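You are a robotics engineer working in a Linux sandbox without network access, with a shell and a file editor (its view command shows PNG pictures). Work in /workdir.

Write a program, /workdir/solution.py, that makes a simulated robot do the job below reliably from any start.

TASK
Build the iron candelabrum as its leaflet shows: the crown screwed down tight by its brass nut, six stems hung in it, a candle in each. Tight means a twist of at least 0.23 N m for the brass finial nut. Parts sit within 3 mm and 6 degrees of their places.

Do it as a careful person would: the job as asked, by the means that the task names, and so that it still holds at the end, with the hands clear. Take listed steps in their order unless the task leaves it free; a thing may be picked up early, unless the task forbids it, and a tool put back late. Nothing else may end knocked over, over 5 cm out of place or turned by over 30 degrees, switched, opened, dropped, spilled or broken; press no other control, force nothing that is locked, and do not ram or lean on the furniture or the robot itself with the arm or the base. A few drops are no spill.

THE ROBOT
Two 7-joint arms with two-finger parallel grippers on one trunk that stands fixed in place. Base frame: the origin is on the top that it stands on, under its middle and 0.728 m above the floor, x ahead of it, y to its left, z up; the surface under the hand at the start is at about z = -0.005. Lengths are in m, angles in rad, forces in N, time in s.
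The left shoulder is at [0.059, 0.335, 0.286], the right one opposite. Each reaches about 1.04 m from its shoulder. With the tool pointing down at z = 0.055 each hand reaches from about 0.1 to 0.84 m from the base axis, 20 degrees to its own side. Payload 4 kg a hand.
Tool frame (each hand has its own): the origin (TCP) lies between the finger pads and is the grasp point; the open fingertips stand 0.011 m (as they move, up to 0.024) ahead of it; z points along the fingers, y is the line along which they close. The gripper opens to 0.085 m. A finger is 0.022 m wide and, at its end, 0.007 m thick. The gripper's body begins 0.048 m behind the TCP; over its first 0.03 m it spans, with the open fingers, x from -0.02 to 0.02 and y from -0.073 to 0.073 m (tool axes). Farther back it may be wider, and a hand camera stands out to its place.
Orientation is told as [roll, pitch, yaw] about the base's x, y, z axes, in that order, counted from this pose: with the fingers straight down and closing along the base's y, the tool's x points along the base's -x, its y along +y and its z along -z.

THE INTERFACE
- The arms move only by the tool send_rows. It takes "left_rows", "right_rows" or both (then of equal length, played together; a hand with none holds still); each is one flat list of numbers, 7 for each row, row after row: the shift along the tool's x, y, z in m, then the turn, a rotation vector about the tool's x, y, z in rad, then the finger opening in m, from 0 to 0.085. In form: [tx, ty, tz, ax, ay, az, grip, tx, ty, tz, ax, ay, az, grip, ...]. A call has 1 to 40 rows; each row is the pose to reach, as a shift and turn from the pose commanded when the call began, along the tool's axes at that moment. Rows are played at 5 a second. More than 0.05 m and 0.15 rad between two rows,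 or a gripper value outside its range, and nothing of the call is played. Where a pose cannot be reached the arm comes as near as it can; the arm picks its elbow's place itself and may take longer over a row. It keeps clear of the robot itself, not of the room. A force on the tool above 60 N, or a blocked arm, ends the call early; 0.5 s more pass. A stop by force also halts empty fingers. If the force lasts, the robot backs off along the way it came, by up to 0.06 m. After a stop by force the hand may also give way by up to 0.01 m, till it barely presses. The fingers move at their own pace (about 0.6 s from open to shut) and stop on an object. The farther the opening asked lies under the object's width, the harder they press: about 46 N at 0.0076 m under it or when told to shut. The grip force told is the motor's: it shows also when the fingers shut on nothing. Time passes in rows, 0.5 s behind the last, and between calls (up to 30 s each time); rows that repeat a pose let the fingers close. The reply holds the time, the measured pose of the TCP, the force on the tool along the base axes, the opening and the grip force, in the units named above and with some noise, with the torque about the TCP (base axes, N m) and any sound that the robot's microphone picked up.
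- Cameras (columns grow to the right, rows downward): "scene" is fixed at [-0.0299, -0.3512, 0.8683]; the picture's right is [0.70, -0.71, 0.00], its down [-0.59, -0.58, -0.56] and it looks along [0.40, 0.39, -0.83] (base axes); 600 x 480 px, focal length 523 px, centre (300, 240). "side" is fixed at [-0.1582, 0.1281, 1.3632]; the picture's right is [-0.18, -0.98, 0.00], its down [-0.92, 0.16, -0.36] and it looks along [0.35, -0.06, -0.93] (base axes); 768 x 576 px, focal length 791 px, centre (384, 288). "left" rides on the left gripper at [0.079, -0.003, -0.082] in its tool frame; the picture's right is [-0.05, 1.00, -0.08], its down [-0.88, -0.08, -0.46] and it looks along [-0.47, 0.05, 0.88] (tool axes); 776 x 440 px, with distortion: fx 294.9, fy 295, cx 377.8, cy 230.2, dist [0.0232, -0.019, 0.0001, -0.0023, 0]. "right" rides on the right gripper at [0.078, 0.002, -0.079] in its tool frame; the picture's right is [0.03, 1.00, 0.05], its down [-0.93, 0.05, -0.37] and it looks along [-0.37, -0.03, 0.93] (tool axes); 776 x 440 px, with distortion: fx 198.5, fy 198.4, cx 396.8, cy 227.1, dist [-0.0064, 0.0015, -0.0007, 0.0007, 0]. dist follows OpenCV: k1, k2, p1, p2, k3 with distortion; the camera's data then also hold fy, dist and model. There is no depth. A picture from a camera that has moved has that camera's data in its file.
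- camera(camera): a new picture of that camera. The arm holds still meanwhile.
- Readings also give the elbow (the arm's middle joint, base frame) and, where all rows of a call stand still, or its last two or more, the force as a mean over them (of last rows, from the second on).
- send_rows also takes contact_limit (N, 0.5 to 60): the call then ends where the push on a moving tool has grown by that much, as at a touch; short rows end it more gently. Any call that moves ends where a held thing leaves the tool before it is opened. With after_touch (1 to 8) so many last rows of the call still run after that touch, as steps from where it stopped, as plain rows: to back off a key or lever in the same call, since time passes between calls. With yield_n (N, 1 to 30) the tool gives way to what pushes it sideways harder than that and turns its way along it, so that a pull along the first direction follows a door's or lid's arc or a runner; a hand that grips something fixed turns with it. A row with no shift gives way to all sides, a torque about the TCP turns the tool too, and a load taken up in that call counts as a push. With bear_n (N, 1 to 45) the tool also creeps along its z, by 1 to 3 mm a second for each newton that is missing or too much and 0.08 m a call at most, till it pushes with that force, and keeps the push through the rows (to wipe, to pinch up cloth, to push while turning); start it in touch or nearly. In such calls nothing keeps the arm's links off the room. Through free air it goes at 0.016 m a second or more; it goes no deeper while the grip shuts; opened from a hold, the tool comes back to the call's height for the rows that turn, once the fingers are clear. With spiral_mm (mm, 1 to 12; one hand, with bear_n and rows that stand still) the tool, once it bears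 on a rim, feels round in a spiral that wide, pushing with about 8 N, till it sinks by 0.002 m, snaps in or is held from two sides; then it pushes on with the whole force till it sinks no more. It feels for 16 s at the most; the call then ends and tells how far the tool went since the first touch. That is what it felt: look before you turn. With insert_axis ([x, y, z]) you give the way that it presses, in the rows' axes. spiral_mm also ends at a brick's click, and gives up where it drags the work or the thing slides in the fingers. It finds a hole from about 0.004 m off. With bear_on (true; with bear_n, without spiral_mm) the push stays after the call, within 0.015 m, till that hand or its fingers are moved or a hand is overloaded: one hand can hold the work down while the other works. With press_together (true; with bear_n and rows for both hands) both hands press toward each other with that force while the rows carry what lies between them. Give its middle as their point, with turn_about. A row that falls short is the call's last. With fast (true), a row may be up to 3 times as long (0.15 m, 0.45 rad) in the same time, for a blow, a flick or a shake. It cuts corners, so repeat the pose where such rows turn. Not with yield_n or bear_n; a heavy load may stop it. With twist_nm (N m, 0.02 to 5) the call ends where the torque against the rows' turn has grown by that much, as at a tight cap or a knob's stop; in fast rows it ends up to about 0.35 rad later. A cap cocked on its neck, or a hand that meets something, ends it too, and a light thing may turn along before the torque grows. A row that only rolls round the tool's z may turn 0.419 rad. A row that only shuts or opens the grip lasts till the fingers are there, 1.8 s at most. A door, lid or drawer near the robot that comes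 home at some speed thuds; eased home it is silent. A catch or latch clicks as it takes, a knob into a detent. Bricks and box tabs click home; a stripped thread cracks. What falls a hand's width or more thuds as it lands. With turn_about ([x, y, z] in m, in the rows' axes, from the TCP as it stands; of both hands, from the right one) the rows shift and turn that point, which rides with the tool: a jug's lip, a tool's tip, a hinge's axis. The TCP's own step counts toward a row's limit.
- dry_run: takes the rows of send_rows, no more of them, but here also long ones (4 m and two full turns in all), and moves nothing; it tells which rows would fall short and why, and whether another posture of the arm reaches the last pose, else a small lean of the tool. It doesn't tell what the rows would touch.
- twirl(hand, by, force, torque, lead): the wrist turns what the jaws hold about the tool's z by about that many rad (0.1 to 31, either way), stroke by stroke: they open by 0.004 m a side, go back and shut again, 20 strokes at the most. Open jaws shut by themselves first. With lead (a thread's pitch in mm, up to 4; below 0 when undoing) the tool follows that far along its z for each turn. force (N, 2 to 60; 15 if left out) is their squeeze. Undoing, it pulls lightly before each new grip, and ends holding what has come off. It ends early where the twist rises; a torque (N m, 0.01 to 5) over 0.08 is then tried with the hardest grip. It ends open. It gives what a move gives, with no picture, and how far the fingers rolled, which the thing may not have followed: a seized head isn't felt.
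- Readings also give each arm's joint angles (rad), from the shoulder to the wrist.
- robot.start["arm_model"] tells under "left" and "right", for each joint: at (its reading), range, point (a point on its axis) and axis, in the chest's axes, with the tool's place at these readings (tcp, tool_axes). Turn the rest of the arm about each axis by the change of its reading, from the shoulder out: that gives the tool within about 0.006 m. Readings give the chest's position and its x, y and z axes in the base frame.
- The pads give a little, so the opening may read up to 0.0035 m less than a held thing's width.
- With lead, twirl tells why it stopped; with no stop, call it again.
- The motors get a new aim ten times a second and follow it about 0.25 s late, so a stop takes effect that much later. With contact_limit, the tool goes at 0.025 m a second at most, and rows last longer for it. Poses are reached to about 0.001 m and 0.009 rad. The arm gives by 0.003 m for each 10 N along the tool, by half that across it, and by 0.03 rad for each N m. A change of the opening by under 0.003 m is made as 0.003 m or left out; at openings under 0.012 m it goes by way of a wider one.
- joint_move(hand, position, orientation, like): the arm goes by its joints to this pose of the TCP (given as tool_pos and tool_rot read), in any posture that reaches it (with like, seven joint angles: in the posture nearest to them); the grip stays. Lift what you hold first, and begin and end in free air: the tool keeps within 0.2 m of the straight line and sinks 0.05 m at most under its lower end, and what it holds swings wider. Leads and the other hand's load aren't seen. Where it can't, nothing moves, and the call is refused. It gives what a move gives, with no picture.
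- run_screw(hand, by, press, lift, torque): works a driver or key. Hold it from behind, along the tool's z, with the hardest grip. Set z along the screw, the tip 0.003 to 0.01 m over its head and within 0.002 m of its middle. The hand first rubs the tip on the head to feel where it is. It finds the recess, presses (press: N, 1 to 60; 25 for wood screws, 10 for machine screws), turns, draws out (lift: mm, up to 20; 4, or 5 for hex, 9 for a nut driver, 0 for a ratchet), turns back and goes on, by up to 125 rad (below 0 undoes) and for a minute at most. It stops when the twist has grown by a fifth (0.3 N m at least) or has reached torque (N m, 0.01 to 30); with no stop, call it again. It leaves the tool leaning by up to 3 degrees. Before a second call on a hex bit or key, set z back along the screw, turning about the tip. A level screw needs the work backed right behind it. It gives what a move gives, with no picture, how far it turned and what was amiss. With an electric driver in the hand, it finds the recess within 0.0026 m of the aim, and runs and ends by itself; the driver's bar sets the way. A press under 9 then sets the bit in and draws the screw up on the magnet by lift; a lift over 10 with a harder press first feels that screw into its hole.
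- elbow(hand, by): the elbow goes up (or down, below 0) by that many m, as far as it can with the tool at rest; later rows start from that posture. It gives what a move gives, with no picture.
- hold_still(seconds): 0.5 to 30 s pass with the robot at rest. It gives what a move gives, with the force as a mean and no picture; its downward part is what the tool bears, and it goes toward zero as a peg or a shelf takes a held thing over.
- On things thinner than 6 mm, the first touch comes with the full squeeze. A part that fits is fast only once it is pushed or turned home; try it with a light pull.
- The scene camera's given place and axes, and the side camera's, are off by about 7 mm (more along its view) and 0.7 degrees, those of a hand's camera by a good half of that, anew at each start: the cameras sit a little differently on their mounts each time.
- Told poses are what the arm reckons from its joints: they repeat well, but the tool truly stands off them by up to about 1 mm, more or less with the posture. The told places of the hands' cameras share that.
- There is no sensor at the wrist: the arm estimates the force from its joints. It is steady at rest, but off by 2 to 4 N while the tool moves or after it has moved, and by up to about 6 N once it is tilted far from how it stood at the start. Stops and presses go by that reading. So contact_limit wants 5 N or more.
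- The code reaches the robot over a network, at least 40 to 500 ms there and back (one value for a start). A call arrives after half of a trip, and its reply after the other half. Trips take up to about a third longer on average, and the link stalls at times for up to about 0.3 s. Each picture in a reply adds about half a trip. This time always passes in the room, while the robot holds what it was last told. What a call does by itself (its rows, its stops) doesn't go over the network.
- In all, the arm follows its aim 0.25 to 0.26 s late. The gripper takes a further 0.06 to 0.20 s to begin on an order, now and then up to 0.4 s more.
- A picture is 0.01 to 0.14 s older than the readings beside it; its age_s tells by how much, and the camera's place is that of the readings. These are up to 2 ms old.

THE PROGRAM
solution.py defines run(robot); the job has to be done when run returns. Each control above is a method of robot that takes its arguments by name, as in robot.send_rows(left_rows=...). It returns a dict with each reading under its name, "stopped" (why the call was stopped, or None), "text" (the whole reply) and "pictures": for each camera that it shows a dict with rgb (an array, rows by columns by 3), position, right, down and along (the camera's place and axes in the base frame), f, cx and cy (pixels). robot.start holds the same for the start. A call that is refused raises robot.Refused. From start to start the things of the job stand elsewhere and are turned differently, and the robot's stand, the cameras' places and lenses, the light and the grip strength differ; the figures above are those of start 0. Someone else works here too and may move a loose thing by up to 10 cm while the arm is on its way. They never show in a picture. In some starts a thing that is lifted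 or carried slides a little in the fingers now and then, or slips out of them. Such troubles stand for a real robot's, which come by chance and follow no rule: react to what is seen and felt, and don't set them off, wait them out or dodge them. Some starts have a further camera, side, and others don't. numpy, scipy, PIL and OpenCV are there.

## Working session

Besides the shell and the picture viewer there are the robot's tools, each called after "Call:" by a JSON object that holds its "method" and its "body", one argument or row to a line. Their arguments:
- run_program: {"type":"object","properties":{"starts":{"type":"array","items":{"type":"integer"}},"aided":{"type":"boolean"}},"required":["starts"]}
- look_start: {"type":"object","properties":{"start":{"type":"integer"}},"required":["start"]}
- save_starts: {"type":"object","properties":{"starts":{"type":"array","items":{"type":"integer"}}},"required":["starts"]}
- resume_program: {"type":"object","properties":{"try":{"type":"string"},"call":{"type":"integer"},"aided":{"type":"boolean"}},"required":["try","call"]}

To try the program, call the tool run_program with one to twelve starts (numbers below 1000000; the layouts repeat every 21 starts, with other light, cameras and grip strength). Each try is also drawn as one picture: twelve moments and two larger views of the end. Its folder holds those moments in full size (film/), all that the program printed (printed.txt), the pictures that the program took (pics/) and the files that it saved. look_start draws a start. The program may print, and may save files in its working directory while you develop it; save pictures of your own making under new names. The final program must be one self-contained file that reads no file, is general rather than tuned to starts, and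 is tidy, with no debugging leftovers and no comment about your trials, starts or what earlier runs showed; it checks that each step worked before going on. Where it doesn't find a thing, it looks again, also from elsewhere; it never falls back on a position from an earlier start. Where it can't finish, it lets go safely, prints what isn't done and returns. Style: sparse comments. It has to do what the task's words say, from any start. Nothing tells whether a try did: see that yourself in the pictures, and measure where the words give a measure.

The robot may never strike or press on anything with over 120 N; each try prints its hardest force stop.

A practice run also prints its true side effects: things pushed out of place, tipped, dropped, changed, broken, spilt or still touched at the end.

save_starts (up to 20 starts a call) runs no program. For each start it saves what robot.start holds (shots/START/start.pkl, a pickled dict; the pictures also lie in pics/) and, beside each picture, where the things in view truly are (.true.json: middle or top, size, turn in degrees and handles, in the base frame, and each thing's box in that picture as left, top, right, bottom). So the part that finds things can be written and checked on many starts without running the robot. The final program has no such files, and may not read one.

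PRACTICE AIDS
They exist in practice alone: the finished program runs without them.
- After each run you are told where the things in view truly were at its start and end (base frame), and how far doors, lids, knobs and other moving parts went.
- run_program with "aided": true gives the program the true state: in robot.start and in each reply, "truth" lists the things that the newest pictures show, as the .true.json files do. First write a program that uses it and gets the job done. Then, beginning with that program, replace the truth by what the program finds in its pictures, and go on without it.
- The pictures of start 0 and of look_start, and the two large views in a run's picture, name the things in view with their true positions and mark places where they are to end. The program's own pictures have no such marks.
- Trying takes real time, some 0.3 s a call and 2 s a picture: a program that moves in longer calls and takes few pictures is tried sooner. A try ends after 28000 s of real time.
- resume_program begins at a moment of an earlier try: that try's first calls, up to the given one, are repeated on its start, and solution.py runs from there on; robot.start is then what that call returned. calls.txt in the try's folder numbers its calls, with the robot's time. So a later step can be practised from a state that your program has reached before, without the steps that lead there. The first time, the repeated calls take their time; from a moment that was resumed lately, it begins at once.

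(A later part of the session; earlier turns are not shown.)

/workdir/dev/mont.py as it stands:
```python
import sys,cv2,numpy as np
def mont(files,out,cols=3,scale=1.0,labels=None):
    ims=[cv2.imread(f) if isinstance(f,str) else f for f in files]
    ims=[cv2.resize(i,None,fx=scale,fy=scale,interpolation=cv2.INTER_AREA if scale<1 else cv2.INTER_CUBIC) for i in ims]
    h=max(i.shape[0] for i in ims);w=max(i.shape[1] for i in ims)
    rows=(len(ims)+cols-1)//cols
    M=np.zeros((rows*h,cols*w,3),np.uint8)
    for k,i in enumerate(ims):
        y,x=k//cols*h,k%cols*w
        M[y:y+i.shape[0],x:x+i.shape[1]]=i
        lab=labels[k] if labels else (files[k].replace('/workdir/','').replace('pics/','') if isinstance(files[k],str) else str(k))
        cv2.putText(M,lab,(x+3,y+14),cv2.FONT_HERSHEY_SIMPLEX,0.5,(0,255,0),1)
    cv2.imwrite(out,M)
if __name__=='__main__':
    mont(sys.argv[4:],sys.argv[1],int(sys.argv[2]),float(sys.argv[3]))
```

```bash
cd /workdir && cat src/90_job.py
```

```text
# ---------------------------------------------------------------- the job

CROWN_YAWS = np.arange(6) * np.pi / 18
PATIENCE = 24


class Builder(Fitter):
    def __init__(self, robot):
        super().__init__(robot)
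        self.trunk = np.vstack([MAST_BALLS] + [arm.column for arm in self.arms])
        self.foot_place = self.crown_place = np.zeros(3)
        self.seat_tries = self.detours = 0

    def crown_and_stems(self, centre, yaw):
        size = self.bench.size
        crown = Thing(CROWN, pose(rot(EZ * yaw), centre + EZ * COLLAR_TOP * size), size)
        return [crown] + [Thing(STEM, crown.T @ pose(p=spot * size), size) for spot in SEATS[STEM][1]]

    def crowding(self, reach, centre, yaw):
        """How little room the candelabrum, and a hand over each of its eyes, would have there."""
        parts = self.crown_and_stems(centre, yaw)
        hands = np.array([beads(stem.at(STEM_SEAT + 0.1), stem.at(STEM_SEAT + 0.3), 0.05) for stem in parts[1:]])
        gap = reach.room(np.vstack([part.balls() for part in parts]))
        covered = sum(max(0.155 * thing.size - norm((thing.at(0) - centre)[:2]), 0)
                      for shape in HOLES for thing in self.bench.all(shape) if thing.axis[2] > 0.9)
        return 1500 * max(0.008 - gap, 0) + 60 * np.maximum(0.01 - reach.room(hands), 0).sum() + 150 * covered

    def room_round(self, foot):
        return Reach(self.arms[0], self.bench, self.trunk, [foot, self.bench.the(CROWN)])

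    def better_place(self, foot):
        """A small shift of the foot, if the candelabrum would not fit where it stands."""
        reach = self.room_round(foot)

        def cost(shift):
            return min(self.crowding(reach, foot.at(0) + shift, yaw) for yaw in CROWN_YAWS) + 40 * norm(shift)

        staying = cost(np.zeros(3))
        shifts = [length * way for length in (0.025, 0.042) for way in heading(np.arange(12) * np.pi / 6)] if staying > 3 else []
        shifts = [shift for shift in shifts if reach.room(foot.moved(shifted(foot.T, shift + EZ * 0.004)).balls()) > 0.008]
        shift = min(shifts, key=cost, default=np.zeros(3))
        return shift if cost(shift) < staying - 2 else None

    def nudge(self, thing, sites, grips):
        """Shoves a thing along the way of one of its sites. Returns whether a hand could."""
        visit = self.easiest([self.reach(arm, [thing]) for arm in self.arms], sites, grips)[1]
        if visit:
            self.shove(visit)
        return bool(visit)

    def shift_foot(self, shift):
        foot = self.bench.the(FOOT)
        self.nudge(foot, [Site(foot, [(0, [EZ * 0.012, EZ * 0.012 + shift])])], grips_for(FOOT, foot.size))
        self.foot_place = foot.at(0)
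        return True

    def drag_out(self, thing):
        self.detours += 1
        room = Reach(self.arms[0], self.bench, self.trunk, [thing]).room
        grips = [grip for by_rim in {False, thing.shape is STEM} for grip in odd_grips(thing, room, self.rng, by_rim)]
        return self.nudge(thing, ways_out(thing, self.bench), grips)

    def goals(self, shape):
        bench = self.bench
        seats = [seat for seat, _ in bench.free_seats(shape)]
        if shape is CROWN and seats:
            foot = bench.the(FOOT)
            reach = self.room_round(foot)
            return [site_of(seats[0].moved(pose(rot(EZ * yaw), seats[0].at(0))), bench, self.crowding(reach, foot.at(0), yaw))
                    for yaw in CROWN_YAWS]
        sites = [site_of(seat, bench) for seat in seats]
        if shape is STEM and any(stem.axis[2] < 0.9 for stem in bench.loose(STEM)):
            # Eyes that a tilted hand can reach are kept for the stems that lie.
            reach = Reach(self.arms[0], bench, self.trunk, bench.assembly())
            for site in sites:
                cup = site.thing.at(CUP_TOP)
                out = unit((cup - site.carrier.at(0)) * (1, 1, 0)) + 0.3 * EZ
                spans = [norm(cup + 0.3 * out - arm.chain.shoulder) for arm in self.arms]
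                site.cost = 2 * (reach.room(beads(cup + 0.1 * out, cup + 0.3 * out, 0.045)) > 0) * (1 + 0.5 * (min(spans) > 0.28))
        return sites

    def free_spots(self, thing):
        bench, foot = self.bench, self.foot_place
        spots = Grid((*(foot[:2] - 0.5), bench.table), (*(foot[:2] + 0.5), bench.table), 0.025).points.reshape(-1, 3)
        taken = np.vstack([bench.solid([thing]), foot + 1.1 * EYES]
                          + [base * (1, 1, 0) + 0.6 * EYES for base in (EZ, *(arm.chain.shoulder for arm in self.arms))])
        room = spatial.cKDTree(taken[:, :2]).query(spots[:, :2])[0]
        top = spatial.cKDTree(bench.surface[abs(bench.surface[:, 2] - bench.table) < 0.007])
        solid = np.mean(top.query(spots[:, None] + np.vstack([0.3 * EYES, 0.8 * EYES]))[0] < 0.015, axis=1)
        solid[norm(spots - self.crown_place) < 0.1] = 1
        worth = np.minimum(room, 0.14) + 0.15 * solid - 0.12 * norm(spots - foot) - 0.12 * norm(spots - 0.33 * EX)
        worth -= 1.5 * np.maximum(bench.beyond(spots) + 0.04, 0)
        worth -= room < (0.13 if thing.shape is CROWN else 0.06)
        chosen = []
        for _ in range(4):
            chosen.append(spots[worth.argmax()])
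            worth[norm(spots - chosen[-1]) < 0.07] -= 0.5
        return chosen

    def parking(self, thing, lift=0.0):
        """Free places on the table, with poses from which the thing is easy to take."""
        shape, sites = thing.shape, []
        rise = STEM_RISE * (shape is STEM)
        lying = np.sqrt(1 - rise ** 2) * heading(np.arange(8) * np.pi / 4) + rise * EZ
        axes = [*lying] * (shape is not CROWN) + [EZ] * (shape is not STEM)
        reaches = [self.reach(arm, [thing]) for arm in self.arms]
        for (rank, spot), axis in itertools.product(enumerate(self.free_spots(thing)), axes):
            goal = thing.moved(along_axis(axis, spot - axis * shape.points[:, 2].mean()))
            site = Site(goal.moved(shifted(goal.T, EZ * (self.bench.table + lift - goal.points()[:, 2].min()))), [(0, [EZ * 0.06])])
            standing = axis[2] == 1
            grips = [grip for grip in grips_for(shape, thing.size) if abs(lean(grip.tool) - (0 if standing else np.pi / 4)) < 0.1]
            site.cost = min(self.easiest(reaches, [site], grips)[0], 20) + 0.3 * rank + (not standing) * (8 if shape is CANDLE else 1)
            sites.append(site)
        return sorted(sites, key=lambda site: site.cost)[:16]

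    def easiest(self, reaches, sites, grips):
        """The cheapest way to take a thing from one of these sites: the cost and the visit."""
        least, best = np.inf, None
        for grip, reach in itertools.product(grips, reaches):
            if visit := best_visit(reach, sites, grip, self.rest[reach.arm], True, self.shunned, least - grip.cost):
                least, best = visit.cost + grip.cost, visit
        return least, best

    def plan(self, thing, goals, firm=True):
        grips = [grip for grip in grips_for(thing.shape, thing.size) if grip.firm or not firm]
        return best_transfer([self.reach(arm, [thing]) for arm in self.arms], site_of(thing, self.bench), goals, grips, self.shunned)

    def move(self, visit, goals):
        if visit:
            to_seat = bool(goals[0].carrier)
            self.seat_tries, self.detours = 3 * to_seat, 0 if to_seat else self.detours + 1
            self.take(visit)
            self.put(visit.arm, goals)
        return bool(visit)

    def park(self, thing):
        goals = self.parking(thing)
        return self.move(self.plan(thing, goals, firm=False)[1], goals)

    def mount(self, shape):
        """Brings one more part of this shape to its seat, or nearer to it. Returns whether there was a way."""
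        bench, goals = self.bench, self.goals(shape)
        loose = sorted(bench.loose(shape),
                       key=lambda thing: (thing.axis[2] < 0.9, bool(bench.socket(thing)), norm(thing.at(0) - self.foot_place)))
        options, floor = [], min(goal.cost for goal in goals)
        for thing in loose:
            cost, visit = self.plan(thing, goals)
            options.append((cost - floor, visit, goals))
            if cost - floor < 7:
                break
        for thing in loose if min(option[0] for option in options) > 10 and self.detours < 5 else ():
            parking = self.parking(thing)
            cost, visit = self.plan(thing, parking, firm=False)
            options.append((cost + 3 + 5 * self.detours, visit, parking))
        return (self.move(*min(options, key=lambda option: option[0])[1:])
                or any(self.drag_out(thing) for thing in loose if abs(thing.axis[2]) < 0.7 and self.detours < 8))

    def shut_in(self):
        """The loose parts that would be much harder to take once the crown and the stems are up."""
        bench, found = self.bench, []
        crown = min(self.goals(CROWN), key=lambda site: site.cost).thing
        parts = self.crown_and_stems(crown.at(-COLLAR_TOP), np.arctan2(crown.T[1, 0], crown.T[0, 0]))
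        for thing in bench.things:
            if thing.shape in PROBES and norm(thing.points()[:, :2] - crown.at(0)[:2]).min() < 0.18:
                later = copy.copy(bench)
                later.things = bench.things + (parts[:1] if thing.shape is NUT or (thing.shape is STEM and thing.axis[2] > 0.9) else parts)
                now, then = (self.easiest([Reach(arm, state, self.body(arm, True), [thing]) for arm in self.arms], [site_of(thing, state)],
                                          grips_for(thing.shape, thing.size))[0] for state in (bench, later))
                if then > now + 4:
                    found.append(thing)
        return found

    def chores(self):
        """What has to be done before the crown goes on."""
        foot = self.bench.the(FOOT)
        if norm(foot.at(0) - self.foot_place) > 0.015:
            shift = self.better_place(foot)
            if shift is not None:
                return [functools.partial(self.shift_foot, shift)]
            self.foot_place = foot.at(0)
        return [functools.partial(self.park, thing) for thing in self.shut_in() if self.detours < 4]

    def screw_down(self):
        nut = self.bench.the(NUT)
        # The wrist needs room to roll: neither close to its shoulder nor far from it.
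        for arm in sorted(self.arms, key=lambda arm: abs(norm((nut.at(0) - arm.chain.shoulder)[:2]) - 0.44)):
            visit = best_visit(self.reach(arm, [nut]), [site_of(nut, self.bench)], grips_for(NUT, nut.size)[0], arm.q, True, self.shunned)
            if visit:
                self.tighten(visit)
                return True
        return False

    def unload(self, arm):
        """Seats the part that is still in the hand or, failing that, puts it on the table."""
        shape = arm.load.shape
        self.seat_tries -= 1
        ready = self.seat_tries >= 0 and self.bench.the(FOOT) and not (shape is CROWN and self.chores())
        if not (ready and self.put(arm, self.goals(shape)) or self.put(arm, self.parking(arm.held, 0.003))):
            raise NoWay(f'no place for the {shape.name}')
        return True

    def step(self):
        """Does the next thing that the leaflet asks for. Returns False when nothing more can be done."""
        bench = self.bench
        for arm in self.arms:
            if arm.load:
                return self.unload(arm)
        if bench.free_seats(CROWN) and any(chore() for chore in self.chores()):
            return True
        for shape in SEATS:
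            if bench.free_seats(shape) and bench.loose(shape) and self.mount(shape):
                return True
            if shape is NUT and not self.tight:
                return bool(bench.mounted(NUT)) and self.screw_down()
        return False

    def back_off(self):
        for arm in self.arms:
            if arm.way_out and not arm.load and arm.grip < arm.width - 0.002:
                arm.fingers(arm.width + 0.012)
            while arm.way_out:
                arm.line(arm.way_out.pop(0), 0.01)

    def recover(self, trouble):
        """Backs off, and looks at whatever the trouble has put in doubt."""
        self.back_off()
        if self.visit and self.visit not in self.failed:
            self.failed.append(self.visit)
        if isinstance(trouble, Askew):
            views = self.inspect(self.visit.arm)
            if self.take_stock(views):
                self.find_missing(views)
        elif not isinstance(trouble, NoWay):
            self.review(self.visit.arm.T[:3, 3] if self.visit else self.foot_place)

    def check_all(self):
        """Looks the candelabrum over, and searches afresh for the parts that still lie about."""
        bench = self.bench
        strays = [thing for shape in SEATS for thing in bench.loose(shape) if not bench.socket(thing)]
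        self.review(self.foot_place)
        for thing in strays:
            if thing in bench.things:
                bench.lose(thing)
                self.review(thing.at(0.05))

    def undone(self):
        short = [f'{COUNTS[shape] - len(self.bench.mounted(shape))} x {shape.name} not in place' for shape in SEATS
                 if len(self.bench.mounted(shape)) < COUNTS[shape]]
        return short + ['the nut is not tight'] * (not self.tight)

    def work(self):
        pending, troubles, checked = None, 0, False
        while troubles < PATIENCE:
            try:
                if pending:
                    self.recover(pending)
                    pending = None
                if self.step():
                    self.visit, checked = None, False
                elif checked:
                    return
                else:
                    self.check_all()
                    checked = True
            except Trouble as trouble:
                print(trouble)
                pending, troubles = trouble, troubles + 1

    def withdraw(self):
        """Puts whatever is still held on the table and takes the hands clear."""
        for arm in self.arms * 4:
            try:
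                self.back_off()
                if arm.load:
                    self.put(arm, self.parking(arm.held, 0.003))
                if self.in_the_way(arm):
                    self.retire(arm)
            except (Trouble, self.robot.Refused) as trouble:
                print(trouble)
                self.failed += [self.visit] * bool(self.visit)

    def build(self):
        try:
            self.survey()
            for crown in self.bench.all(CROWN):
                self.crown_place = crown.at(0)
            self.work()
        except (Trouble, self.robot.Refused) as trouble:
            print(trouble)
        self.withdraw()


def run(robot):
    builder = Builder(robot)
    builder.build()
    print('Not done: ' + '; '.join(builder.undone()) if builder.undone() else 'The candelabrum is built.')
```

```bash
cd /workdir && cat src/35_parts.py && cat src/60_arm.py && cat dev/load.py && grep -n twirl runs/034_start206/calls.txt | cut -c1-250
```

```text
def arc(radius, height, start, end, count):
    return [(radius * np.cos(a), height + radius * np.sin(a)) for a in np.radians(np.linspace(start, end, count))]


def tube(inner, outer, height, at=(0, 0, 0)):
    return Lathe([(inner, 0), (outer, 0), (outer, height), (inner, height), (inner, 0)], at)


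# Nominal measures of the kit; one size factor, found in the pictures, scales them all.
COLLAR_TOP, STUD_TOP = 0.1204, 0.1458
HUB_TOP, EYE_TOP, RING_RADIUS = 0.0113, 0.0154, 0.0740
NUT_START, NUT_TRAVEL, PITCH = 0.0058, 0.0083, 0.00125
STEM_SEAT, CUP_FLOOR, CUP_TOP = 0.0776, 0.0897, 0.111
# The slope of a stem that lies on the table.
STEM_RISE = 0.2495
RACK_TOP, STRIP_TOP, STRIP_FLOOR = 0.092, 0.0233, 0.0057
EYES = 0.1111 * heading(np.arange(6) * np.pi / 3)
RACK_HOLES = np.array([(0.0696 * i, 0.0348 * j, RACK_TOP) for i in (-1, 0, 1) for j in (-1, 1)])
STRIP_HOLES = np.array([(0.0483 * (i - 2.5), 0, STRIP_FLOOR) for i in range(6)])

FOOT = Shape('foot', [Lathe([(0, 0), (72.2, 0), (72.2, 10), (19.5, 24.5), (8.95, 36.4), *arc(14.5, 72.8, -51, 51, 6),
                             (8.95, 111.4), (17.3, 116.5), (17.3, 120.4), (3.7, 120.4), (3.7, 145.8), (0, 145.8)])], 0.003)
CROWN = Shape('crown', [tube(72.3, 76.5, 26.8), tube(4.26, 17.35, 11.3)] + [tube(6.37, 10.03, 15.4, at) for at in EYES]
              + [Bar((17, -2.25, 0), (101.5, 2.25, 6.4), k * np.pi / 3) for k in range(6)], 0.005)
NUT = Shape('nut', [Lathe([(0, 0), (11.4, 0), (11.4, 3.5), (15.4, 3.5), (15.4, 17.2), (5.6, 21.8), (8.9, 28.2),
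                           (8.9, 31.2), (1, 45), (0, 45)])], 0.002, gloss=0.015)
STEM = Shape('stem', [Lathe([(0, 0), *arc(4.9, 4.9, -60, 50, 4), (5.75, 60.2), (5.75, 77.6), (9.9, 77.6), (9.9, 82.3),
                             (25.9, 87.7), (25.9, 89.9), (12.65, 89.7), (12.65, 111), (10.03, 111), (10.03, 89.7),
                             (0, 89.7)])], 0.0025, 0.08)
CANDLE = Shape('candle', [Lathe([(0, 0), (8.15, 0), (9.65, 3), (9.65, 72), (8.3, 85.5), (1.5, 91.5), (0, 91.5)])], 0.002, gloss=0.06)
RACK = Shape('rack', [Bar((-106.2, -59.8, 79), (106.2, 59.8, 92)), Bar((-106.2, -59.8, 0), (-93.1, 59.8, 79.6)),
                      Bar((93.1, -59.8, 0), (106.2, 59.8, 79.6))], 0.008)
STRIP = Shape('strip', [Bar((-144.9, -21.2, 0), (144.9, 21.2, 23.3))], 0.008)

COUNTS = {FOOT: 1, CROWN: 1, RACK: 1, STRIP: 1, NUT: 1, STEM: 6, CANDLE: 6}
# What carries each part and where: in the kit, and in the finished candelabrum.
HOLES = {STEM: (RACK, RACK_HOLES - EZ * STEM_SEAT), CANDLE: (STRIP, STRIP_HOLES)}
SEATS = {CROWN: (FOOT, [EZ * COLLAR_TOP]), NUT: (CROWN, [EZ * (HUB_TOP + NUT_TRAVEL)]),
         STEM: (CROWN, EYES + EZ * (EYE_TOP - STEM_SEAT)), CANDLE: (STEM, [EZ * CUP_FLOOR])}
# How far each part goes down from where it first meets its seat.
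ENTRY = {CROWN: STUD_TOP - COLLAR_TOP, NUT: NUT_START, STEM: STEM_SEAT, CANDLE: CUP_TOP - CUP_FLOOR}


# ---------------------------------------------------------------- the arms

class Trouble(Exception):
    """A step did not go as it should."""


class NoWay(Trouble):
    """A move could not be planned; nothing has changed."""


class Askew(Trouble):
    """The part in the hand may not sit as believed."""


class Arm:
    def __init__(self, robot, name):
        start = robot.start
        self.robot, self.name, self.side = robot, name, 1 if name == 'left' else -1
        self.chain = Chain(start['arm_model'][name], pose(np.array(start['chest axes']).T, start['chest position']))
        shoulder = self.chain.shoulder
        self.column = np.vstack([beads(shoulder * (1, 1, 0), shoulder - EZ * 0.09, 0.05), beads(shoulder - EZ * 0.05, shoulder, 0.065)])
        self.load, self.empty_width = None, 0
        self.way_out = []
        self.read(start)
        self.grip = min(self.width, WIDE)
        self.mount = Mount()
        self.lens = inverse(self.T) @ View(start['pictures'][name], self.mount).told

    def read(self, reply):
        self.T = from_readings(reply[self.name + '_tool_pos'], reply[self.name + '_tool_rot'])
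        self.q, self.force = (np.array(reply[self.name + key], float) for key in ('_joint angles', '_ft_force'))
        self.width = reply[self.name + '_gripper_width']
        self.reply = reply
        if self.load and (self.width < self.empty_width or 'left the tool' in (reply.get('stopped') or '')):
            name, self.load = self.load.shape.name, None
            raise Trouble(f'the {name} slipped out of the {self.name} hand')
        return reply.get('stopped')

    @property
    def held(self):
        return self.load.moved(self.T @ self.load.T)

    def hold(self, thing):
        self.load = thing.moved(inverse(self.T) @ thing.T)
        self.empty_width = self.grip + min(0.4 * (self.width - self.grip), 0.002)

    def hand(self):
        return hand_with(self.width, self.load)

    def links(self):
        return arm_balls(self.chain.forward(self.q)[1])

    def rows(self, poses):
        steps = inverse(self.T) @ np.array(poses)
        rows = np.c_[steps[:, :3, 3], rotvec(steps[:, :3, :3]), np.full(len(steps), self.grip)]
        return {self.name + '_rows': rows.ravel().tolist()}

    def line(self, T, pace=0.03, rest=1, **options):
        """Moves the tool straight to T, by pace metres a row. Returns why it was stopped, or None."""
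        distance, angle = apart(self.T, T)
        count = min(int(max(distance / pace, angle / 0.12)) + 1, 40 - rest)
        poses = [between(self.T, T, (k + 1) / count) for k in range(count)] + [T] * rest
        return self.read(self.robot.send_rows(**self.rows(poses), **options))

    def glide(self, T, pace=0.03, within=0.005, **options):
        """Moves straight to T through free air."""
        for most in (0.03, 0.012, 0.012):
            stopped = self.line(T, pace, **options)
            off = apart(self.T, T)[0]
            if stopped or off > most:
                raise Trouble(f'the {self.name} hand did not get through: {stopped or "out of reach"}')
            if off < within:
                return

    def fingers(self, opening, rest=1):
        self.grip = float(np.clip(opening, 0, WIDE))
        return self.line(self.T, rest=rest)

    def jump(self, q):
        T = self.chain.forward(q)[0]
        try:
            stopped = self.read(self.robot.joint_move(hand=self.name, position=T[:3, 3].tolist(), orientation=as_angles(T),
                                                      like=q.tolist()))
        except self.robot.Refused as refusal:
            if abs(q - self.q).max() < 0.3:
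                raise NoWay(f'the {self.name} arm cannot get there: {refusal}')
            self.jump((self.q + q) / 2)
            return self.jump(q)
        if stopped:
            raise Trouble(f'the {self.name} arm did not get there: {stopped}')


def hand_with(opening, load=None):
    balls = hand_balls(round(min(opening, WIDE), 3))
    return balls if load is None else np.vstack([balls, load.balls()])


class Obstacles:
    """Clouds of equal balls, planes given as (normal into the plane, distance), and the table, which fingertips may skim."""
    AMPLE = 0.03

    def __init__(self, clouds, planes, table):
        self.trees = [(spatial.cKDTree(points, balanced_tree=False), radius) for points, radius in clouds if len(points)]
        self.planes, self.table = planes, table

    def room(self, balls):
        """The least gap that each set of balls leaves; the thicker a ball, the wider a berth it is given."""
        centres, radii = balls[..., :3], 1.25 * balls[..., 3]
        gap = np.min([np.ones(radii.shape)] + [distance - centres @ normal for normal, distance in self.planes], axis=0)
        for some in (radii < 0.02, radii >= 0.02):
            for tree, radius in self.trees if some.any() else ():
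                nearest = tree.query(centres[some], distance_upper_bound=radii[some].max() + radius + self.AMPLE)[0]
                gap[some] = np.minimum(gap[some], nearest - radius)
        above = centres[..., 2] - self.table - radii
        return np.minimum(np.minimum(gap - radii, np.where(radii < 0.006, 15 * above - 0.005, above)).min(axis=-1), self.AMPLE)


def self_gap(hand, links):
    """The gap between a hand and its own upper arm."""
    hand, upper = hand[..., ::3, None, :], links[..., None, :7, :]
    return (norm(hand[..., :3] - upper[..., :3]) - hand[..., 3] - upper[..., 3]).min(axis=(-1, -2)) - 0.02


def along_route(route, step):
    return np.vstack([np.linspace(a, b, int(norm((b - a) * JOINT_REACH) / step) + 2) for a, b in zip(route, route[1:])])


JOINT_REACH = np.array([0.7, 0.7, 0.5, 0.55, 0.35, 0.4, 0.15])
# Shoulder and elbow angles that keep the hand high and near its own base.
TUCKS = (-0.05, 1.25), (-0.35, 1.5)


def plan_route(arm, goal, obstacles, hazard, rng):
    """Postures through which the arm gets to the goal posture: the best way through a graph whose legs are tried as needed."""
    chain, hand = arm.chain, arm.hand()
    # A load may swing in the fingers.
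    sway = arm.load.balls()[::4] if arm.load else np.zeros((1, 4))
    sway[:, 3] = 0.3 * norm(sway[:, :3])

    def gaps_and_tolls(postures):
        tools, places, _ = chain.forward(postures)
        balls, links, swept = placed(tools, hand), arm_balls(places), placed(tools, sway)
        both = np.concatenate([balls, links], 1)
        gaps = np.minimum(obstacles.room(both), self_gap(balls, links))
        near, swinging = obstacles.AMPLE - gaps, obstacles.AMPLE - obstacles.room(swept)
        return gaps, 2000 * near ** 2 + 500 * swinging ** 2 + hazard(both) + 20 * hazard(swept) / max(len(sway), 20)

    def toll(leg):
        for step in (0.15, 0.025):
            gaps, tolls = gaps_and_tolls(along_route(leg, step))
            if gaps.min() < least:
                return np.inf
        return tolls.mean() * norm((leg[1] - leg[0]) * JOINT_REACH) / step

    def length(a, b):
        return abs(a - b).max(axis=-1) + 0.3 * abs(a - b) @ JOINT_REACH + 0.3

    ends = np.array([arm.q, goal])
    least = min(0.002, gaps_and_tolls(ends)[0].min() - 0.001)
    best, route = length(*ends) + toll(ends), ends
    if best < length(*ends) + 1:
        return route
    raised = [chain.solve(shifted(chain.forward(q)[0], EZ * by), q) for q in np.linspace(*ends, 3) for by in (0.06, 0.14, 0.24, 0.36)]
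    raised += [np.array([q[0], shoulder, 0, elbow, *q[4:]]) for q in np.linspace(*ends, 5) for shoulder, elbow in TUCKS]
    raised = np.array([*ends] + [q for q in raised if q is not None and chain.margin(q).min() > 0.03])
    a, b = raised[rng.integers(len(raised), size=(2, 500))]
    mixed = a + rng.uniform(size=a.shape) * (b - a) + rng.normal(size=a.shape) * rng.uniform(0.1, 0.7, (len(a), 1))
    gaps, tolls = gaps_and_tolls(mixed)
    order = np.argsort(8 * tolls + length(mixed, arm.q) + length(mixed, goal) + rng.uniform(0, 2, len(mixed)))
    nodes = np.vstack([raised, mixed[order][(gaps > 0.012)[order] & (chain.margin(mixed).min(axis=1) > 0.1)[order]][:45]])
    costs, tried = length(nodes[:, None], nodes), set()
    for _ in range(700):
        totals, before = csgraph.dijkstra(costs, indices=0, return_predecessors=True)
        if totals[1] >= best - 0.5 - 0.02 * len(tried):
            break
        way = [1]
        while way[0]:
            way.insert(0, before[way[0]])
        for i, j in set(zip(way, way[1:])) - tried:
            tried |= {(i, j), (j, i)}
            costs[i, j] = costs[j, i] = costs[i, j] + toll(nodes[[i, j]])
        if costs[way[:-1], way[1:]].sum() < best:
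            best, route = costs[way[:-1], way[1:]].sum(), nodes[way]
    if best == np.inf:
        raise NoWay(f'no free way for the {arm.name} arm')
    return route


def waypoints(route, step):
    return np.vstack([np.linspace(a, b, int(abs(b - a).max() / step) + 2)[1:] for a, b in zip(route, route[1:])])[:-1]


import sys,json,glob,os,pickle,time
import numpy as np,cv2
np.set_printoptions(precision=4,suppress=True,linewidth=200)
sys.path.insert(0,'/workdir/dev')
from mont import mont
for _f in sorted(glob.glob('/workdir/src/*.py')): exec(compile(open(_f).read(),_f,'exec'))
def pics(d): return [f for f in sorted(glob.glob(d+'/pics/*.png'),key=lambda f:int(f.split('/')[-1].split('_')[0])) if '/000_' not in f]
def bright(v,g=.7): return (255*(v.rgb[:,:,::-1]/255.)**g).astype(np.uint8).copy()
def survey(s,cal=True):
    d=[x for x in sorted(glob.glob(f'/workdir/runs/*_start{s}')) if os.path.exists(x+'/raw.pkl')][-1]
    raw=pickle.load(open(d+'/raw.pkl','rb'));M={'left':Mount(),'right':Mount()};V=[];T=[]
    for f,(h,p,args,tr) in zip(pics(d),raw):
        V.append(View(dict(p,rgb=cv2.imread(f)[:,:,::-1]),M[h],*args));V[-1].name=h
        for t in tr or []:
            if not any(t['name']==o['name'] and norm(np.subtract(t['centre'],o['centre']))<.005 for o in T): T.append(t)
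    if not cal: return V,T
    if not os.path.exists(d+'/cal.pkl'):
        calibrate(V);pickle.dump(({h:m.fix for h,m in M.items()},0,0),open(d+'/cal.pkl','wb'))
    fx,S,P=pickle.load(open(d+'/cal.pkl','rb'))
    for h in M: M[h].fix=fx[h]
    for v in V: v.refresh()
    if not os.path.exists(d+'/pts.pkl'): pickle.dump(surfaces([Depth(a,b) for a,b in stereo_pairs(V)]),open(d+'/pts.pkl','wb'))
    C=pickle.load(open(d+'/pts.pkl','rb'))
    return V,T,table_height(C),C
ALL=[10,4,7,17,12,22,15,6,19,14]
def scene(s):
    V,T,tz,C=survey(s);d=[x for x in sorted(glob.glob(f'/workdir/runs/*_start{s}')) if os.path.exists(x+'/raw.pkl')][-1]
    if not os.path.exists(d+'/big.pkl'):
        F=find_big(FOOT,V,*AREA,tz,np.arange(.88,1.13,.03));B=[F]+[find_big(k,V,*AREA,tz,[F.size]) for k in(CROWN,RACK,STRIP)]
        pickle.dump([(b.T,b.size,b.match) for b in B],open(d+'/big.pkl','wb'))
    return V,T,tz,C,[Thing(k,*x) for k,x in zip((FOOT,CROWN,RACK,STRIP),pickle.load(open(d+'/big.pkl','rb')))]
def draw(v,things,k=3,pad=25,g=.6,others=()):
    P=np.vstack([v.project(t.points()) for t in things]);a=np.clip(P.min(0)-pad,0,np.array(v.size)-9).astype(int);b=np.clip(P.max(0)+pad,9,v.size).astype(int)
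    im=cv2.resize(bright(v,g)[a[1]:b[1],a[0]:b[0]],None,fx=k,fy=k,interpolation=cv2.INTER_CUBIC)
    for t in things:
        p,n,o=t.edges(v,[x for x in list(things)+list(others) if x is not t])
        for q,oo in zip((v.project(p)-a+.5)*k,o): cv2.circle(im,(int(q[0]),int(q[1])),1,(0,255,0) if oo else (255,100,0),-1)
    return im
SH={k.name:k for k in COUNTS}
class Run:
    def __init__(s,name):
        s.d='/workdir/runs/'+name; s.states,s.raw=pickle.load(open(s.d+'/states.pkl','rb'))[:2]; s.files=pics(s.d)
        s.M={h:Mount() for h in('left','right')}
        if s.states:
            for h,a in zip(s.M,s.states[min(s.states)]['arms']): s.M[h].__dict__.update(a[0])
        s.files=s.files[len(s.files)-len(s.raw):]; s.calls=[r[0] for r in s.raw]
    def view(s,call):
        k=s.calls.index(call); v=View.__new__(View); v.__dict__.update(s.raw[k][1]); v.name=v.mount; v.mount=s.M[v.mount]
        v.rgb=np.ascontiguousarray(cv2.imread(s.files[k])[:,:,::-1]); v.refresh(); v.truth=s.raw[k][2] if len(s.raw[k])>2 else None; v.call=call; return v
    def views(s,a,b): return [s.view(c) for c in s.calls if a<=c<=b]
    def bench(s,call):
        d=s.states[max(c for c in s.states if c<=call)]; b=Bench(); b.__dict__.update(pickle.load(open(s.d+'/map.pkl','rb')),**d['bench'])
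        b.things=[Thing(SH[n],T,z) for n,T,z in d['things']]; return b
188:188 518.9 s twirl
190:190 577.2 s twirl
216:216 673.7 s twirl
218:218 734.7 s twirl
220:220 763.9 s twirl
223:223 776.4 s twirl
227:227 788.9 s twirl
```

```bash
cd /workdir && cat dev/mk.sh dev/smoke.sh; ls dev; ls runs | tail -40; cat src/10_kin.py src/70_plan.py
```

```text
#!/bin/bash
# mk.sh [folder call] : development build
cd /workdir; cat src/*.py dev/log.py > solution.py
if [ -n "$1" ]; then echo "RESUME = ('/workdir/runs/$1', $2)" >> solution.py; else echo "RESUME = None" >> solution.py; fi
python -c "import solution"
#!/bin/bash
cd /workdir; dev/mk.sh && OMP_NUM_THREADS=1 SMOKE=1 python dev/mock.py 014_start2 > /tmp/smoke.txt 2>&1; tail -${1:-4} /tmp/smoke.txt | cut -c1-160; python -m pyflakes solution.py 2>/dev/null | head
b0.py
b1.py
base0.py
brief.sh
cache
cal4.pkl
d1.py
d2.py
d3.py
d4.py
d5.py
d6.py
d7.py
drop_candles.py
e1.py
e2.py
e3.py
e4.py
e5.py
e6.py
e7.py
ed.py
exp_base.py
fake.py
g0.py
g1.py
gt.py
load.py
log.py
m1.py
mk.sh
mock.py
mont.py
odd.sh
p1.py
pre1.py
pre2.py
pre_drop.py
pre_under.py
s1.py
s2.py
s3.py
s4.py
s5.py
s6.py
show.py
smoke.sh
t1.py
t2.py
t3.py
t4.py
t_a.py
t_back.py
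t_drop.sh
t_end.py
t_find.py
t_find2.py
t_find3.py
t_heldbias.py
t_ly.py
t_map.py
t_moved.py
t_seed.py
t_seed2.py
t_shade.py
t_tall.py
t_under.sh
t_x.py
t_yaw.py
truth.py
024_start20
025_start20
026_start20
027_start21
028_start13
028_start22
028_start25
028_start27
028_start28
028_start29
028_start30
028_start31
029_start23
029_start24
029_start26
029_start33
029_start35
029_start46
029_start64
029_start72
030_start1000
030_start1001
030_start1002
030_start1003
030_start1004
030_start1005
030_start1006
030_start1007
030_start1008
030_start1009
030_start1010
031_start1004
031_start1007
033_start1004
034_start101
034_start125
034_start143
034_start206
035_start101
036_start206
# ---------------------------------------------------------------- arm kinematics

def turns_about(axis, angles):
    K = np.cross(np.eye(3), axis)
    angles = np.asarray(angles)[..., None, None]
    return np.eye(3) + np.sin(angles) * K + (1 - np.cos(angles)) * (K @ K)


class Chain:
    """One arm, from the model that the robot tells."""

    def __init__(self, model, chest):
        self.axes, self.points = [], []
        back = chest.copy()
        for axis, point, at in zip(unit(model['axis']), np.array(model['point']), model['at']):
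            self.axes.append(back[:3, :3] @ axis)
            self.points.append(carry(back, point))
            back = back @ turned(np.eye(4), -at * axis, point)
        self.home = back @ pose(np.array(model['tool_axes']).T, model['tcp'])
        self.low, self.high = np.array(model['range']).T
        self.signs = np.sign(np.sum(self.axes, axis=1))
        self.shoulder = np.array([*self.points[0][:2], self.points[1][2]])
        self.upper, self.fore, self.hand = np.diff([p[2] for p in self.points[1::2]] + [self.home[2, 3]])

    def forward(self, q):
        """Tool poses, joint places and joint axes for an array of postures."""
        q = np.asarray(q)
        R, p = np.broadcast_to(np.eye(3), q.shape[:-1] + (3, 3)), np.zeros(q.shape[:-1] + (3,))
        places, axes = [], []
        for j, (axis, point) in enumerate(zip(self.axes, self.points)):
            places.append(R @ point + p)
            axes.append(R @ axis)
            R = R @ turns_about(axis, q[..., j])
            p = places[-1] - R @ point
        T = np.zeros(q.shape[:-1] + (4, 4))
        T[..., :3, :3], T[..., :3, 3], T[..., 3, 3] = R, p, 1
        return T @ self.home, np.stack(places, -2), np.stack(axes, -2)

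    def margin(self, q):
        return np.minimum(q - self.low, self.high - q)

    def postures(self, T, swivels=(0, -0.4, 0.4, -0.8, 0.8)):
        """Rough postures that put the tool at T, with the elbow swung by these angles from its top."""
        reach = T[:3, 3] - self.hand * T[:3, 2] - self.shoulder
        span = norm(reach)
        bend = (span ** 2 - self.upper ** 2 - self.fore ** 2) / (2 * self.upper * self.fore)
        if abs(bend) >= 1:
            return np.zeros((0, 7))
        q4, out = np.arccos(bend), reach / span
        top = unit(EZ - out[2] * out)
        swivels = np.asarray(swivels, float)[:, None]
        side = np.cos(swivels) * top + np.sin(swivels) * np.cross(out, top)
        lift = np.arctan2(self.fore * np.sin(q4), self.upper + self.fore * bend)
        z, y = np.cos(lift) * out + np.sin(lift) * side, np.cross(side, out)
        upper = np.stack([np.cross(y, z), y, z], -1)
        wrist = np.swapaxes(upper @ rot(EY * q4), 1, 2) @ T[:3, :3] @ self.home[:3, :3].T

        def zyz(R, s):
            return np.stack([np.arctan2(s * R[:, 1, 2], s * R[:, 0, 2]), s * np.arccos(np.clip(R[:, 2, 2], -1, 1)),
                             np.arctan2(s * R[:, 2, 1], -s * R[:, 2, 0])], -1)

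        q = self.signs * np.vstack([np.hstack([zyz(upper, a), np.full((len(z), 1), q4), zyz(wrist, b)])
                                    for a in (1, -1) for b in (1, -1)])
        return q[self.margin(q).min(axis=1) > 0]

    def solve(self, T, q):
        """The posture next to q that puts the tool at T, or None."""
        for _ in range(12):
            now, places, axes = self.forward(q)
            error = np.r_[T[:3, 3] - now[:3, 3], 0.3 * cv2.Rodrigues(T[:3, :3] @ now[:3, :3].T)[0].ravel()]
            if norm(error) < 3e-4:
                return q
            J = np.hstack([np.cross(axes, now[:3, 3] - places), 0.3 * axes]).T
            step = J.T @ np.linalg.solve(J @ J.T + 1e-5 * np.eye(6), error)
            q = q + step * min(1, 0.4 / abs(step).max())
        return None


# ---------------------------------------------------------------- reaching

class Reach:
    """Where one arm can go while the other stays as it is, or rests."""

    def __init__(self, arm, bench, body, without=()):
        self.arm, self.bench = arm, bench
        clouds = [(bench.solid(without), 0)] + [(body[body[:, 3] == r, :3], r) for r in np.unique(body[:, 3])]
        self.obstacles = Obstacles(clouds, [(bench.wall[0], bench.wall[1] - 0.01)] if bench.wall else [], bench.table)
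        self.room = self.obstacles.room

    def postures(self, T):
        """The postures for a tool pose in which the arm is clear, and how awkward each is."""
        chain = self.arm.chain
        q = chain.postures(T)
        if not len(q):
            return q, np.zeros(0)
        _, places, axes = chain.forward(q)
        links, margin = arm_balls(places), chain.margin(q)
        gap = np.minimum(self.room(links), self_gap(placed(T, hand_balls(WIDE)), links))
        cost = (30 * (Obstacles.AMPLE - gap) + 12 * np.sum(np.maximum(0.45 - margin, 0) ** 2, 1) + 1.5 * abs(axes[:, 3, 2])
                + 8 * np.sum(np.maximum(0.6 - abs(q[:, [3, 5]]), 0) ** 2, 1) + 0.4 * abs(q[:, 2]) + 0.15 * abs(q[:, 4])
                + self.bench.hazard(links))
        good = (gap > 0) & (margin.min(axis=1) > 0.08)
        return q[good], cost[good]

    def through(self, tools):
        """First and last postures with which the arm can run straight through these tool poses, and their costs."""
        first, cost = self.postures(tools[0])
        last = first
        for T in tools[1:]:
            following, more = self.postures(T) if len(first) else (first, cost)
            if not len(following):
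                return following, following, more
            steps = abs(last[:, None] - following).max(axis=2)
            good, nearest = steps.min(axis=1) < 0.75, steps.argmin(axis=1)
            first, last, cost = first[good], following[nearest[good]], np.maximum(cost, more[nearest])[good]
        return first, last, cost


def travel_cost(a, b):
    step = abs(a - b)
    return 0.25 * step.max(axis=-1) + 0.2 * step @ JOINT_REACH


def lean(T):
    return np.arccos(np.clip(-T[..., 2, 2], -1, 1))
```

```bash
cd /workdir && cat dev/log.py | head -90; grep -a -B1 twirl runs/034_start206/printed.txt | cut -c1-260
```

```text
# ======================================================== development logging
import time as _t, pickle as _p, sys as _s, traceback as _tb
cv2.setNumThreads(1)
_N, _E = [0, 0], []
_SH = {k.name: k for k in COUNTS}
Shape.__reduce__ = lambda s: (str, (s.name,))
def _mm(v): return '[' + ' '.join('%.1f' % (1000 * x) for x in v) + ']'
class _Robot:
    def __init__(s, r): s.r, s.start, s.Refused, s.t = r, r.start, r.Refused, r.start['t']
    def __getattr__(s, n):
        def call(**k):
            _N[0] += 1; cpu = _t.process_time() - s.__dict__.get('cpu', 0); prev = s.__dict__.get('x')
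            try: x = getattr(s.r, n)(**k)
            except s.Refused as e:
                _N[0] -= 1; print('  REFUSED', n, e, {a: np.round(b, 3).tolist() if a != 'hand' else b for a, b in k.items() if 'rows' not in a}); raise
            s.cpu, s.x = _t.process_time(), None if n == 'camera' else x
            if n == 'joint_move' and prev:
                key = k['hand'] + '_joint angles'; e = x['t'] - prev['t'] - min(cpu, 30) - abs(np.subtract(x[key], prev[key])).max() / .35; _E.append(e)
                if e > np.median(_E) + .7: print(' SLOW jump by %.1f' % (e - np.median(_E)))
            if n == 'camera': _N[1] += 1; s.truth = x.get('truth'); return x
            s.t = x.get('t', s.t)
            h = k.get('hand') or ('left' if 'left_rows' in k else 'right')
            extra = [l[:150].replace('the force on the tool changed by as much as was asked', 'TOUCH').split('; the commanded')[0] for l in x['text'].split('\n') if l and not l.startswith(('t:', 'stops so far', 'left_', 'right_', 'chest', 'left joints', 'right joints'))]
            print('    #%d' % _N[0], n[:5], h[0], 't%.0f' % s.t, _mm(x[h + '_tool_pos']), 'F', np.round(x[h + '_ft_force'], 0), 'w%.1f' % (1000 * x[h + '_gripper_width']),
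                  *['%s=%s' % (a, b) for a, b in k.items() if a in ('contact_limit', 'bear_n', 'spiral_mm')], *['!' + e for e in extra])
            return x
        return call
def _wrap(cls, name, before=None, after=None):
    f = getattr(cls, name)
    def g(s, *a, **k):
        b = before(s, *a, **k) if before else None
        r = f(s, *a, **k)
        if after: after(s, r, b, *a, **k)
        return r
    setattr(cls, name, g)
_fit0, _last = fit, []
def fit(*a, **k):
    r = _fit0(*a, **k); _last.append(r); del _last[:-12]; return r
def _th(t): return '%s %s t%.1f' % (t.shape.name, _mm(t.at(0)), np.degrees(np.arccos(np.clip(t.axis[2], -1, 1))))
def _true(s, t):
    L = [x for x in (getattr(s.robot, '__dict__', {}).get('truth') or []) if t.shape.name in x['name'].split()[-2:] and not (t.shape is CANDLE and 'stem' in x['name'])]
    if not L: return ''
    c = t.at(t.shape.points[:, 2].max() / 2); x = min(L, key=lambda x: norm(x['centre'] - c)); return ' TRUE %s t%s' % (_mm(x['centre'] - c), x['tilt'])
_wrap(Surveyor, 'confirm', lambda s, t, *a, **k: t.at(0), lambda s, r, b, t, v, *a, **k: print('   see', _th(t), 'moved', _mm(_last[-1].at(0) - b), 'm%.2f' % _last[-1].match, 'n%d' % len(v), 'yaw%.1f' % np.degrees(np.arctan2(t.T[1, 0], t.T[0, 0])) * (t.shape is CROWN) if r else 'NOT SEEN', _true(s, t)))
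_wrap(Fitter, 'see_load', lambda s, a: a.load, lambda s, r, b, a: print('   held', _th(a.held), 'slid', _mm(a.load.at(0) - b.at(0)), 'm', *['%.2f' % f.match for f in _last[-3:]], _true(s, a.held)))
_wrap(Fitter, 'inspect', lambda s, a: a.load, lambda s, r, b, a: print(' INSPECTED', _th(a.held), 'slid', _mm(a.load.at(0) - b.at(0)), 'm', *['%.2f' % f.match for f in _last[-3:]], _true(s, a.held)))
_wrap(Builder, 'recover', lambda s, t: isinstance(t, Askew) and print('  askew', _th(s.visit.arm.held), 'm', *['%.2f' % f.match for f in _last[-4:]], _true(s, s.visit.arm.held)))
def _v(v): return '%s cost %.1f lean %d w%.0f/%.0f way %s' % (v.arm.name, v.cost, np.degrees(lean(v.tool)), 1e3 * v.grip.width, 1e3 * v.opening, _mm(v.loaded[0]))
_wrap(Fitter, 'grasp', lambda s, v, *a, **k: print(' GRASP', _th(v.site.thing), _v(v)))
_wrap(Fitter, 'insert', lambda s, a, *_: print(' INSERT', _th(s.visit.site.thing), _v(s.visit)), lambda s, r, b, a, *_: print('   inserted, off', _mm(a.held.at(0) - r.at(0))))
_wrap(Fitter, 'lay', lambda s, a, *_: print(' LAY', _th(s.visit.site.thing), _v(s.visit)))
_wrap(Surveyor, 'find', lambda s, *a: list(s.bench.things), lambda s, r, b, *a: print(' FOUND', *['\n     %s m%.2f' % (_th(t), t.match) for t in s.bench.things if t not in b], 'missing', [k.name for k in s.missing()], 'hints', [_mm(h) for h in r]))
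_wrap(Fitter, 'steady', None, lambda s, r, b, *a: print(' STEADY', bool(r)))
_route0 = plan_route
def plan_route(arm, goal, obstacles, hazard, rng):
    t0 = _t.process_time(); r = _route0(arm, goal, obstacles, hazard, rng); T, P, _ = arm.chain.forward(along_route(r, .025))
    b = np.concatenate([placed(T, arm.hand()), arm_balls(P)], 1); h, g = hazard(b), obstacles.room(b); L = abs(np.diff(r, axis=0)).max(1).sum()
    if h.max() > max(h[0], h[-1]) + 1 or g.min() < min(g[0], g[-1], .012) - .003 or L > 6 or _t.process_time() - t0 > 3 or h.max() > 4:
        print(' ROUTE %s legs %d len %.1f hazard %.1f/%.1f/%.1f gap %.0f/%.0f/%.0f cpu %.1f' % (arm.name, len(r) - 1, L, h[0], h.max(), h[-1], 1e3 * g[0], 1e3 * g.min(), 1e3 * g[-1], _t.process_time() - t0))
    return r
_wrap(Arm, 'jump', None, lambda s, r, b, q: abs(q - s.q).max() > .6 and print(' POSTURE off by', np.round(s.q - q, 2)))
_views = []
def _keep(s, v, b, arm, *_):
    c = copy.copy(v); c.rgb = c._open = None; c.mount = arm.name; _views.append((_N[0], c.__dict__, s.robot.truth, arm.load and (arm.load.shape.name, arm.held.T)))
_wrap(Explorer, 'snap', None, _keep)
def _state(s):
    b = s.bench
    if not hasattr(s, '_saved'):
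        s._saved = 1; _p.dump(dict(surface=b.surface.astype(np.float32), clutter=b.clutter, unseen=b.unseen), open('map.pkl', 'wb'))
    own = {k: v for k, v in s.__dict__.items() if isinstance(v, (bool, int, float, np.ndarray)) and k != '_saved'}
    _states[_N[0]] = dict(things=[(t.shape.name, t.T, t.size) for t in b.things], bench=dict(outside=b.outside, table=b.table, wall=b.wall, size=b.size), own=own,
        arms=[(a.mount.__dict__, s.rest[a], a.lens, a.grip, a.load and (a.load.shape.name, a.load.T, a.load.size), a.empty_width, a.q, a.T) for a in s.arms])
    _p.dump((_states, _views), open('states.pkl', 'wb'))
    print('STEP at call', _N[0], 't%.0f cpu%.0f' % (s.robot.t, _t.process_time()), [len(b.mounted(k)) for k in SEATS])
_states = {}
_wrap(Builder, 'step', _state)
def _restore(s, folder, call):
    d = _p.load(open(folder + '/states.pkl', 'rb'))[0][call]
    s.bench.__dict__.update(_p.load(open(folder + '/map.pkl', 'rb')), **d['bench']); s.__dict__.update(d['own'])
    s.bench.things = [Thing(_SH[n], T, z) for n, T, z in d['things']]
    if 'outside' not in d['bench']:
        now, s.bench.things = s.bench.things, [Thing(_SH[n], T, z) for n, T, z in next(iter(_p.load(open(folder + '/states.pkl', 'rb'))[0].values()))['things']]; s.bench.fence([a.chain.shoulder for a in s.arms]); s.bench.things = []; [s.bench.add(t) for t in now]
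    for a, (m, rest, a.lens, a.grip, load, a.empty_width, *_) in zip(s.arms, d['arms']):
        a.mount.__dict__.update(m); s.rest[a] = rest; a.load = load and Thing(_SH[load[0]], *load[1:])
    _N[0] = call
    return d
_run = run
def run(robot):
    #187 send_ r t460 [303.0 107.9 156.3] F [ 0. -2.  2.] w28.5
    #188 twirl r t519 [303.3 107.8 155.0] F [-1. -1.  0.] w42.5 !fingers rolled: 12.566 !strokes: 6
    #189 send_ r t520 [302.7 108.4 154.0] F [ 0. -1.  1.] w42.5
    #190 twirl r t577 [294.0 105.6 134.9] F [-1. -1.  1.] w4.3 !fingers rolled: 3.665 !strokes: 8 !stopped: the grip shut on nothing
--
    #215 send_ r t624 [336.0 117.3 153.0] F [-0. -1.  2.] w28.5
    #216 twirl r t674 [336.8 117.2 150.6] F [-0.  0. -1.] w42.5 !fingers rolled: 12.566 !strokes: 5
    #217 send_ r t675 [336.8 117.2 150.6] F [-1.  0. -1.] w42.5
    #218 twirl r t735 [336.4 117.3 149.6] F [-2.  1. -0.] w42.5 !fingers rolled: 12.566 !strokes: 6
    #219 send_ r t736 [336.6 117.4 148.4] F [-2. -1.  0.] w42.5
    #220 twirl r t764 [336.9 116.8 147.7] F [-0.  0. -1.] w42.5 !fingers rolled: 3.142 !strokes: 4 !stopped: the twist at the wrist rose to the torque asked for
--
   see crown [336.6 117.3 109.4] t0.0 moved [0.2 -0.1 0.2] m0.70 n1 yaw15.7  TRUE [-0.6 -0.3 0.2] t0
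    #223 twirl r t776 [336.9 116.8 147.6] F [-0. -1. -0.] w42.5 !fingers rolled: 0.0 !strokes: 2 !stopped: the twist at the wrist rose to the torque asked for
--
   see crown [336.7 117.3 109.6] t0.0 moved [0.0 -0.0 0.1] m0.69 n1 yaw15.8  TRUE [-0.7 -0.3 -0.0] t0
    #227 twirl r t789 [336.9 116.8 147.5] F [1. 1. 0.] w42.5 !fingers rolled: 0.017 !strokes: 2 !stopped: the twist at the wrist rose to the torque asked for
```

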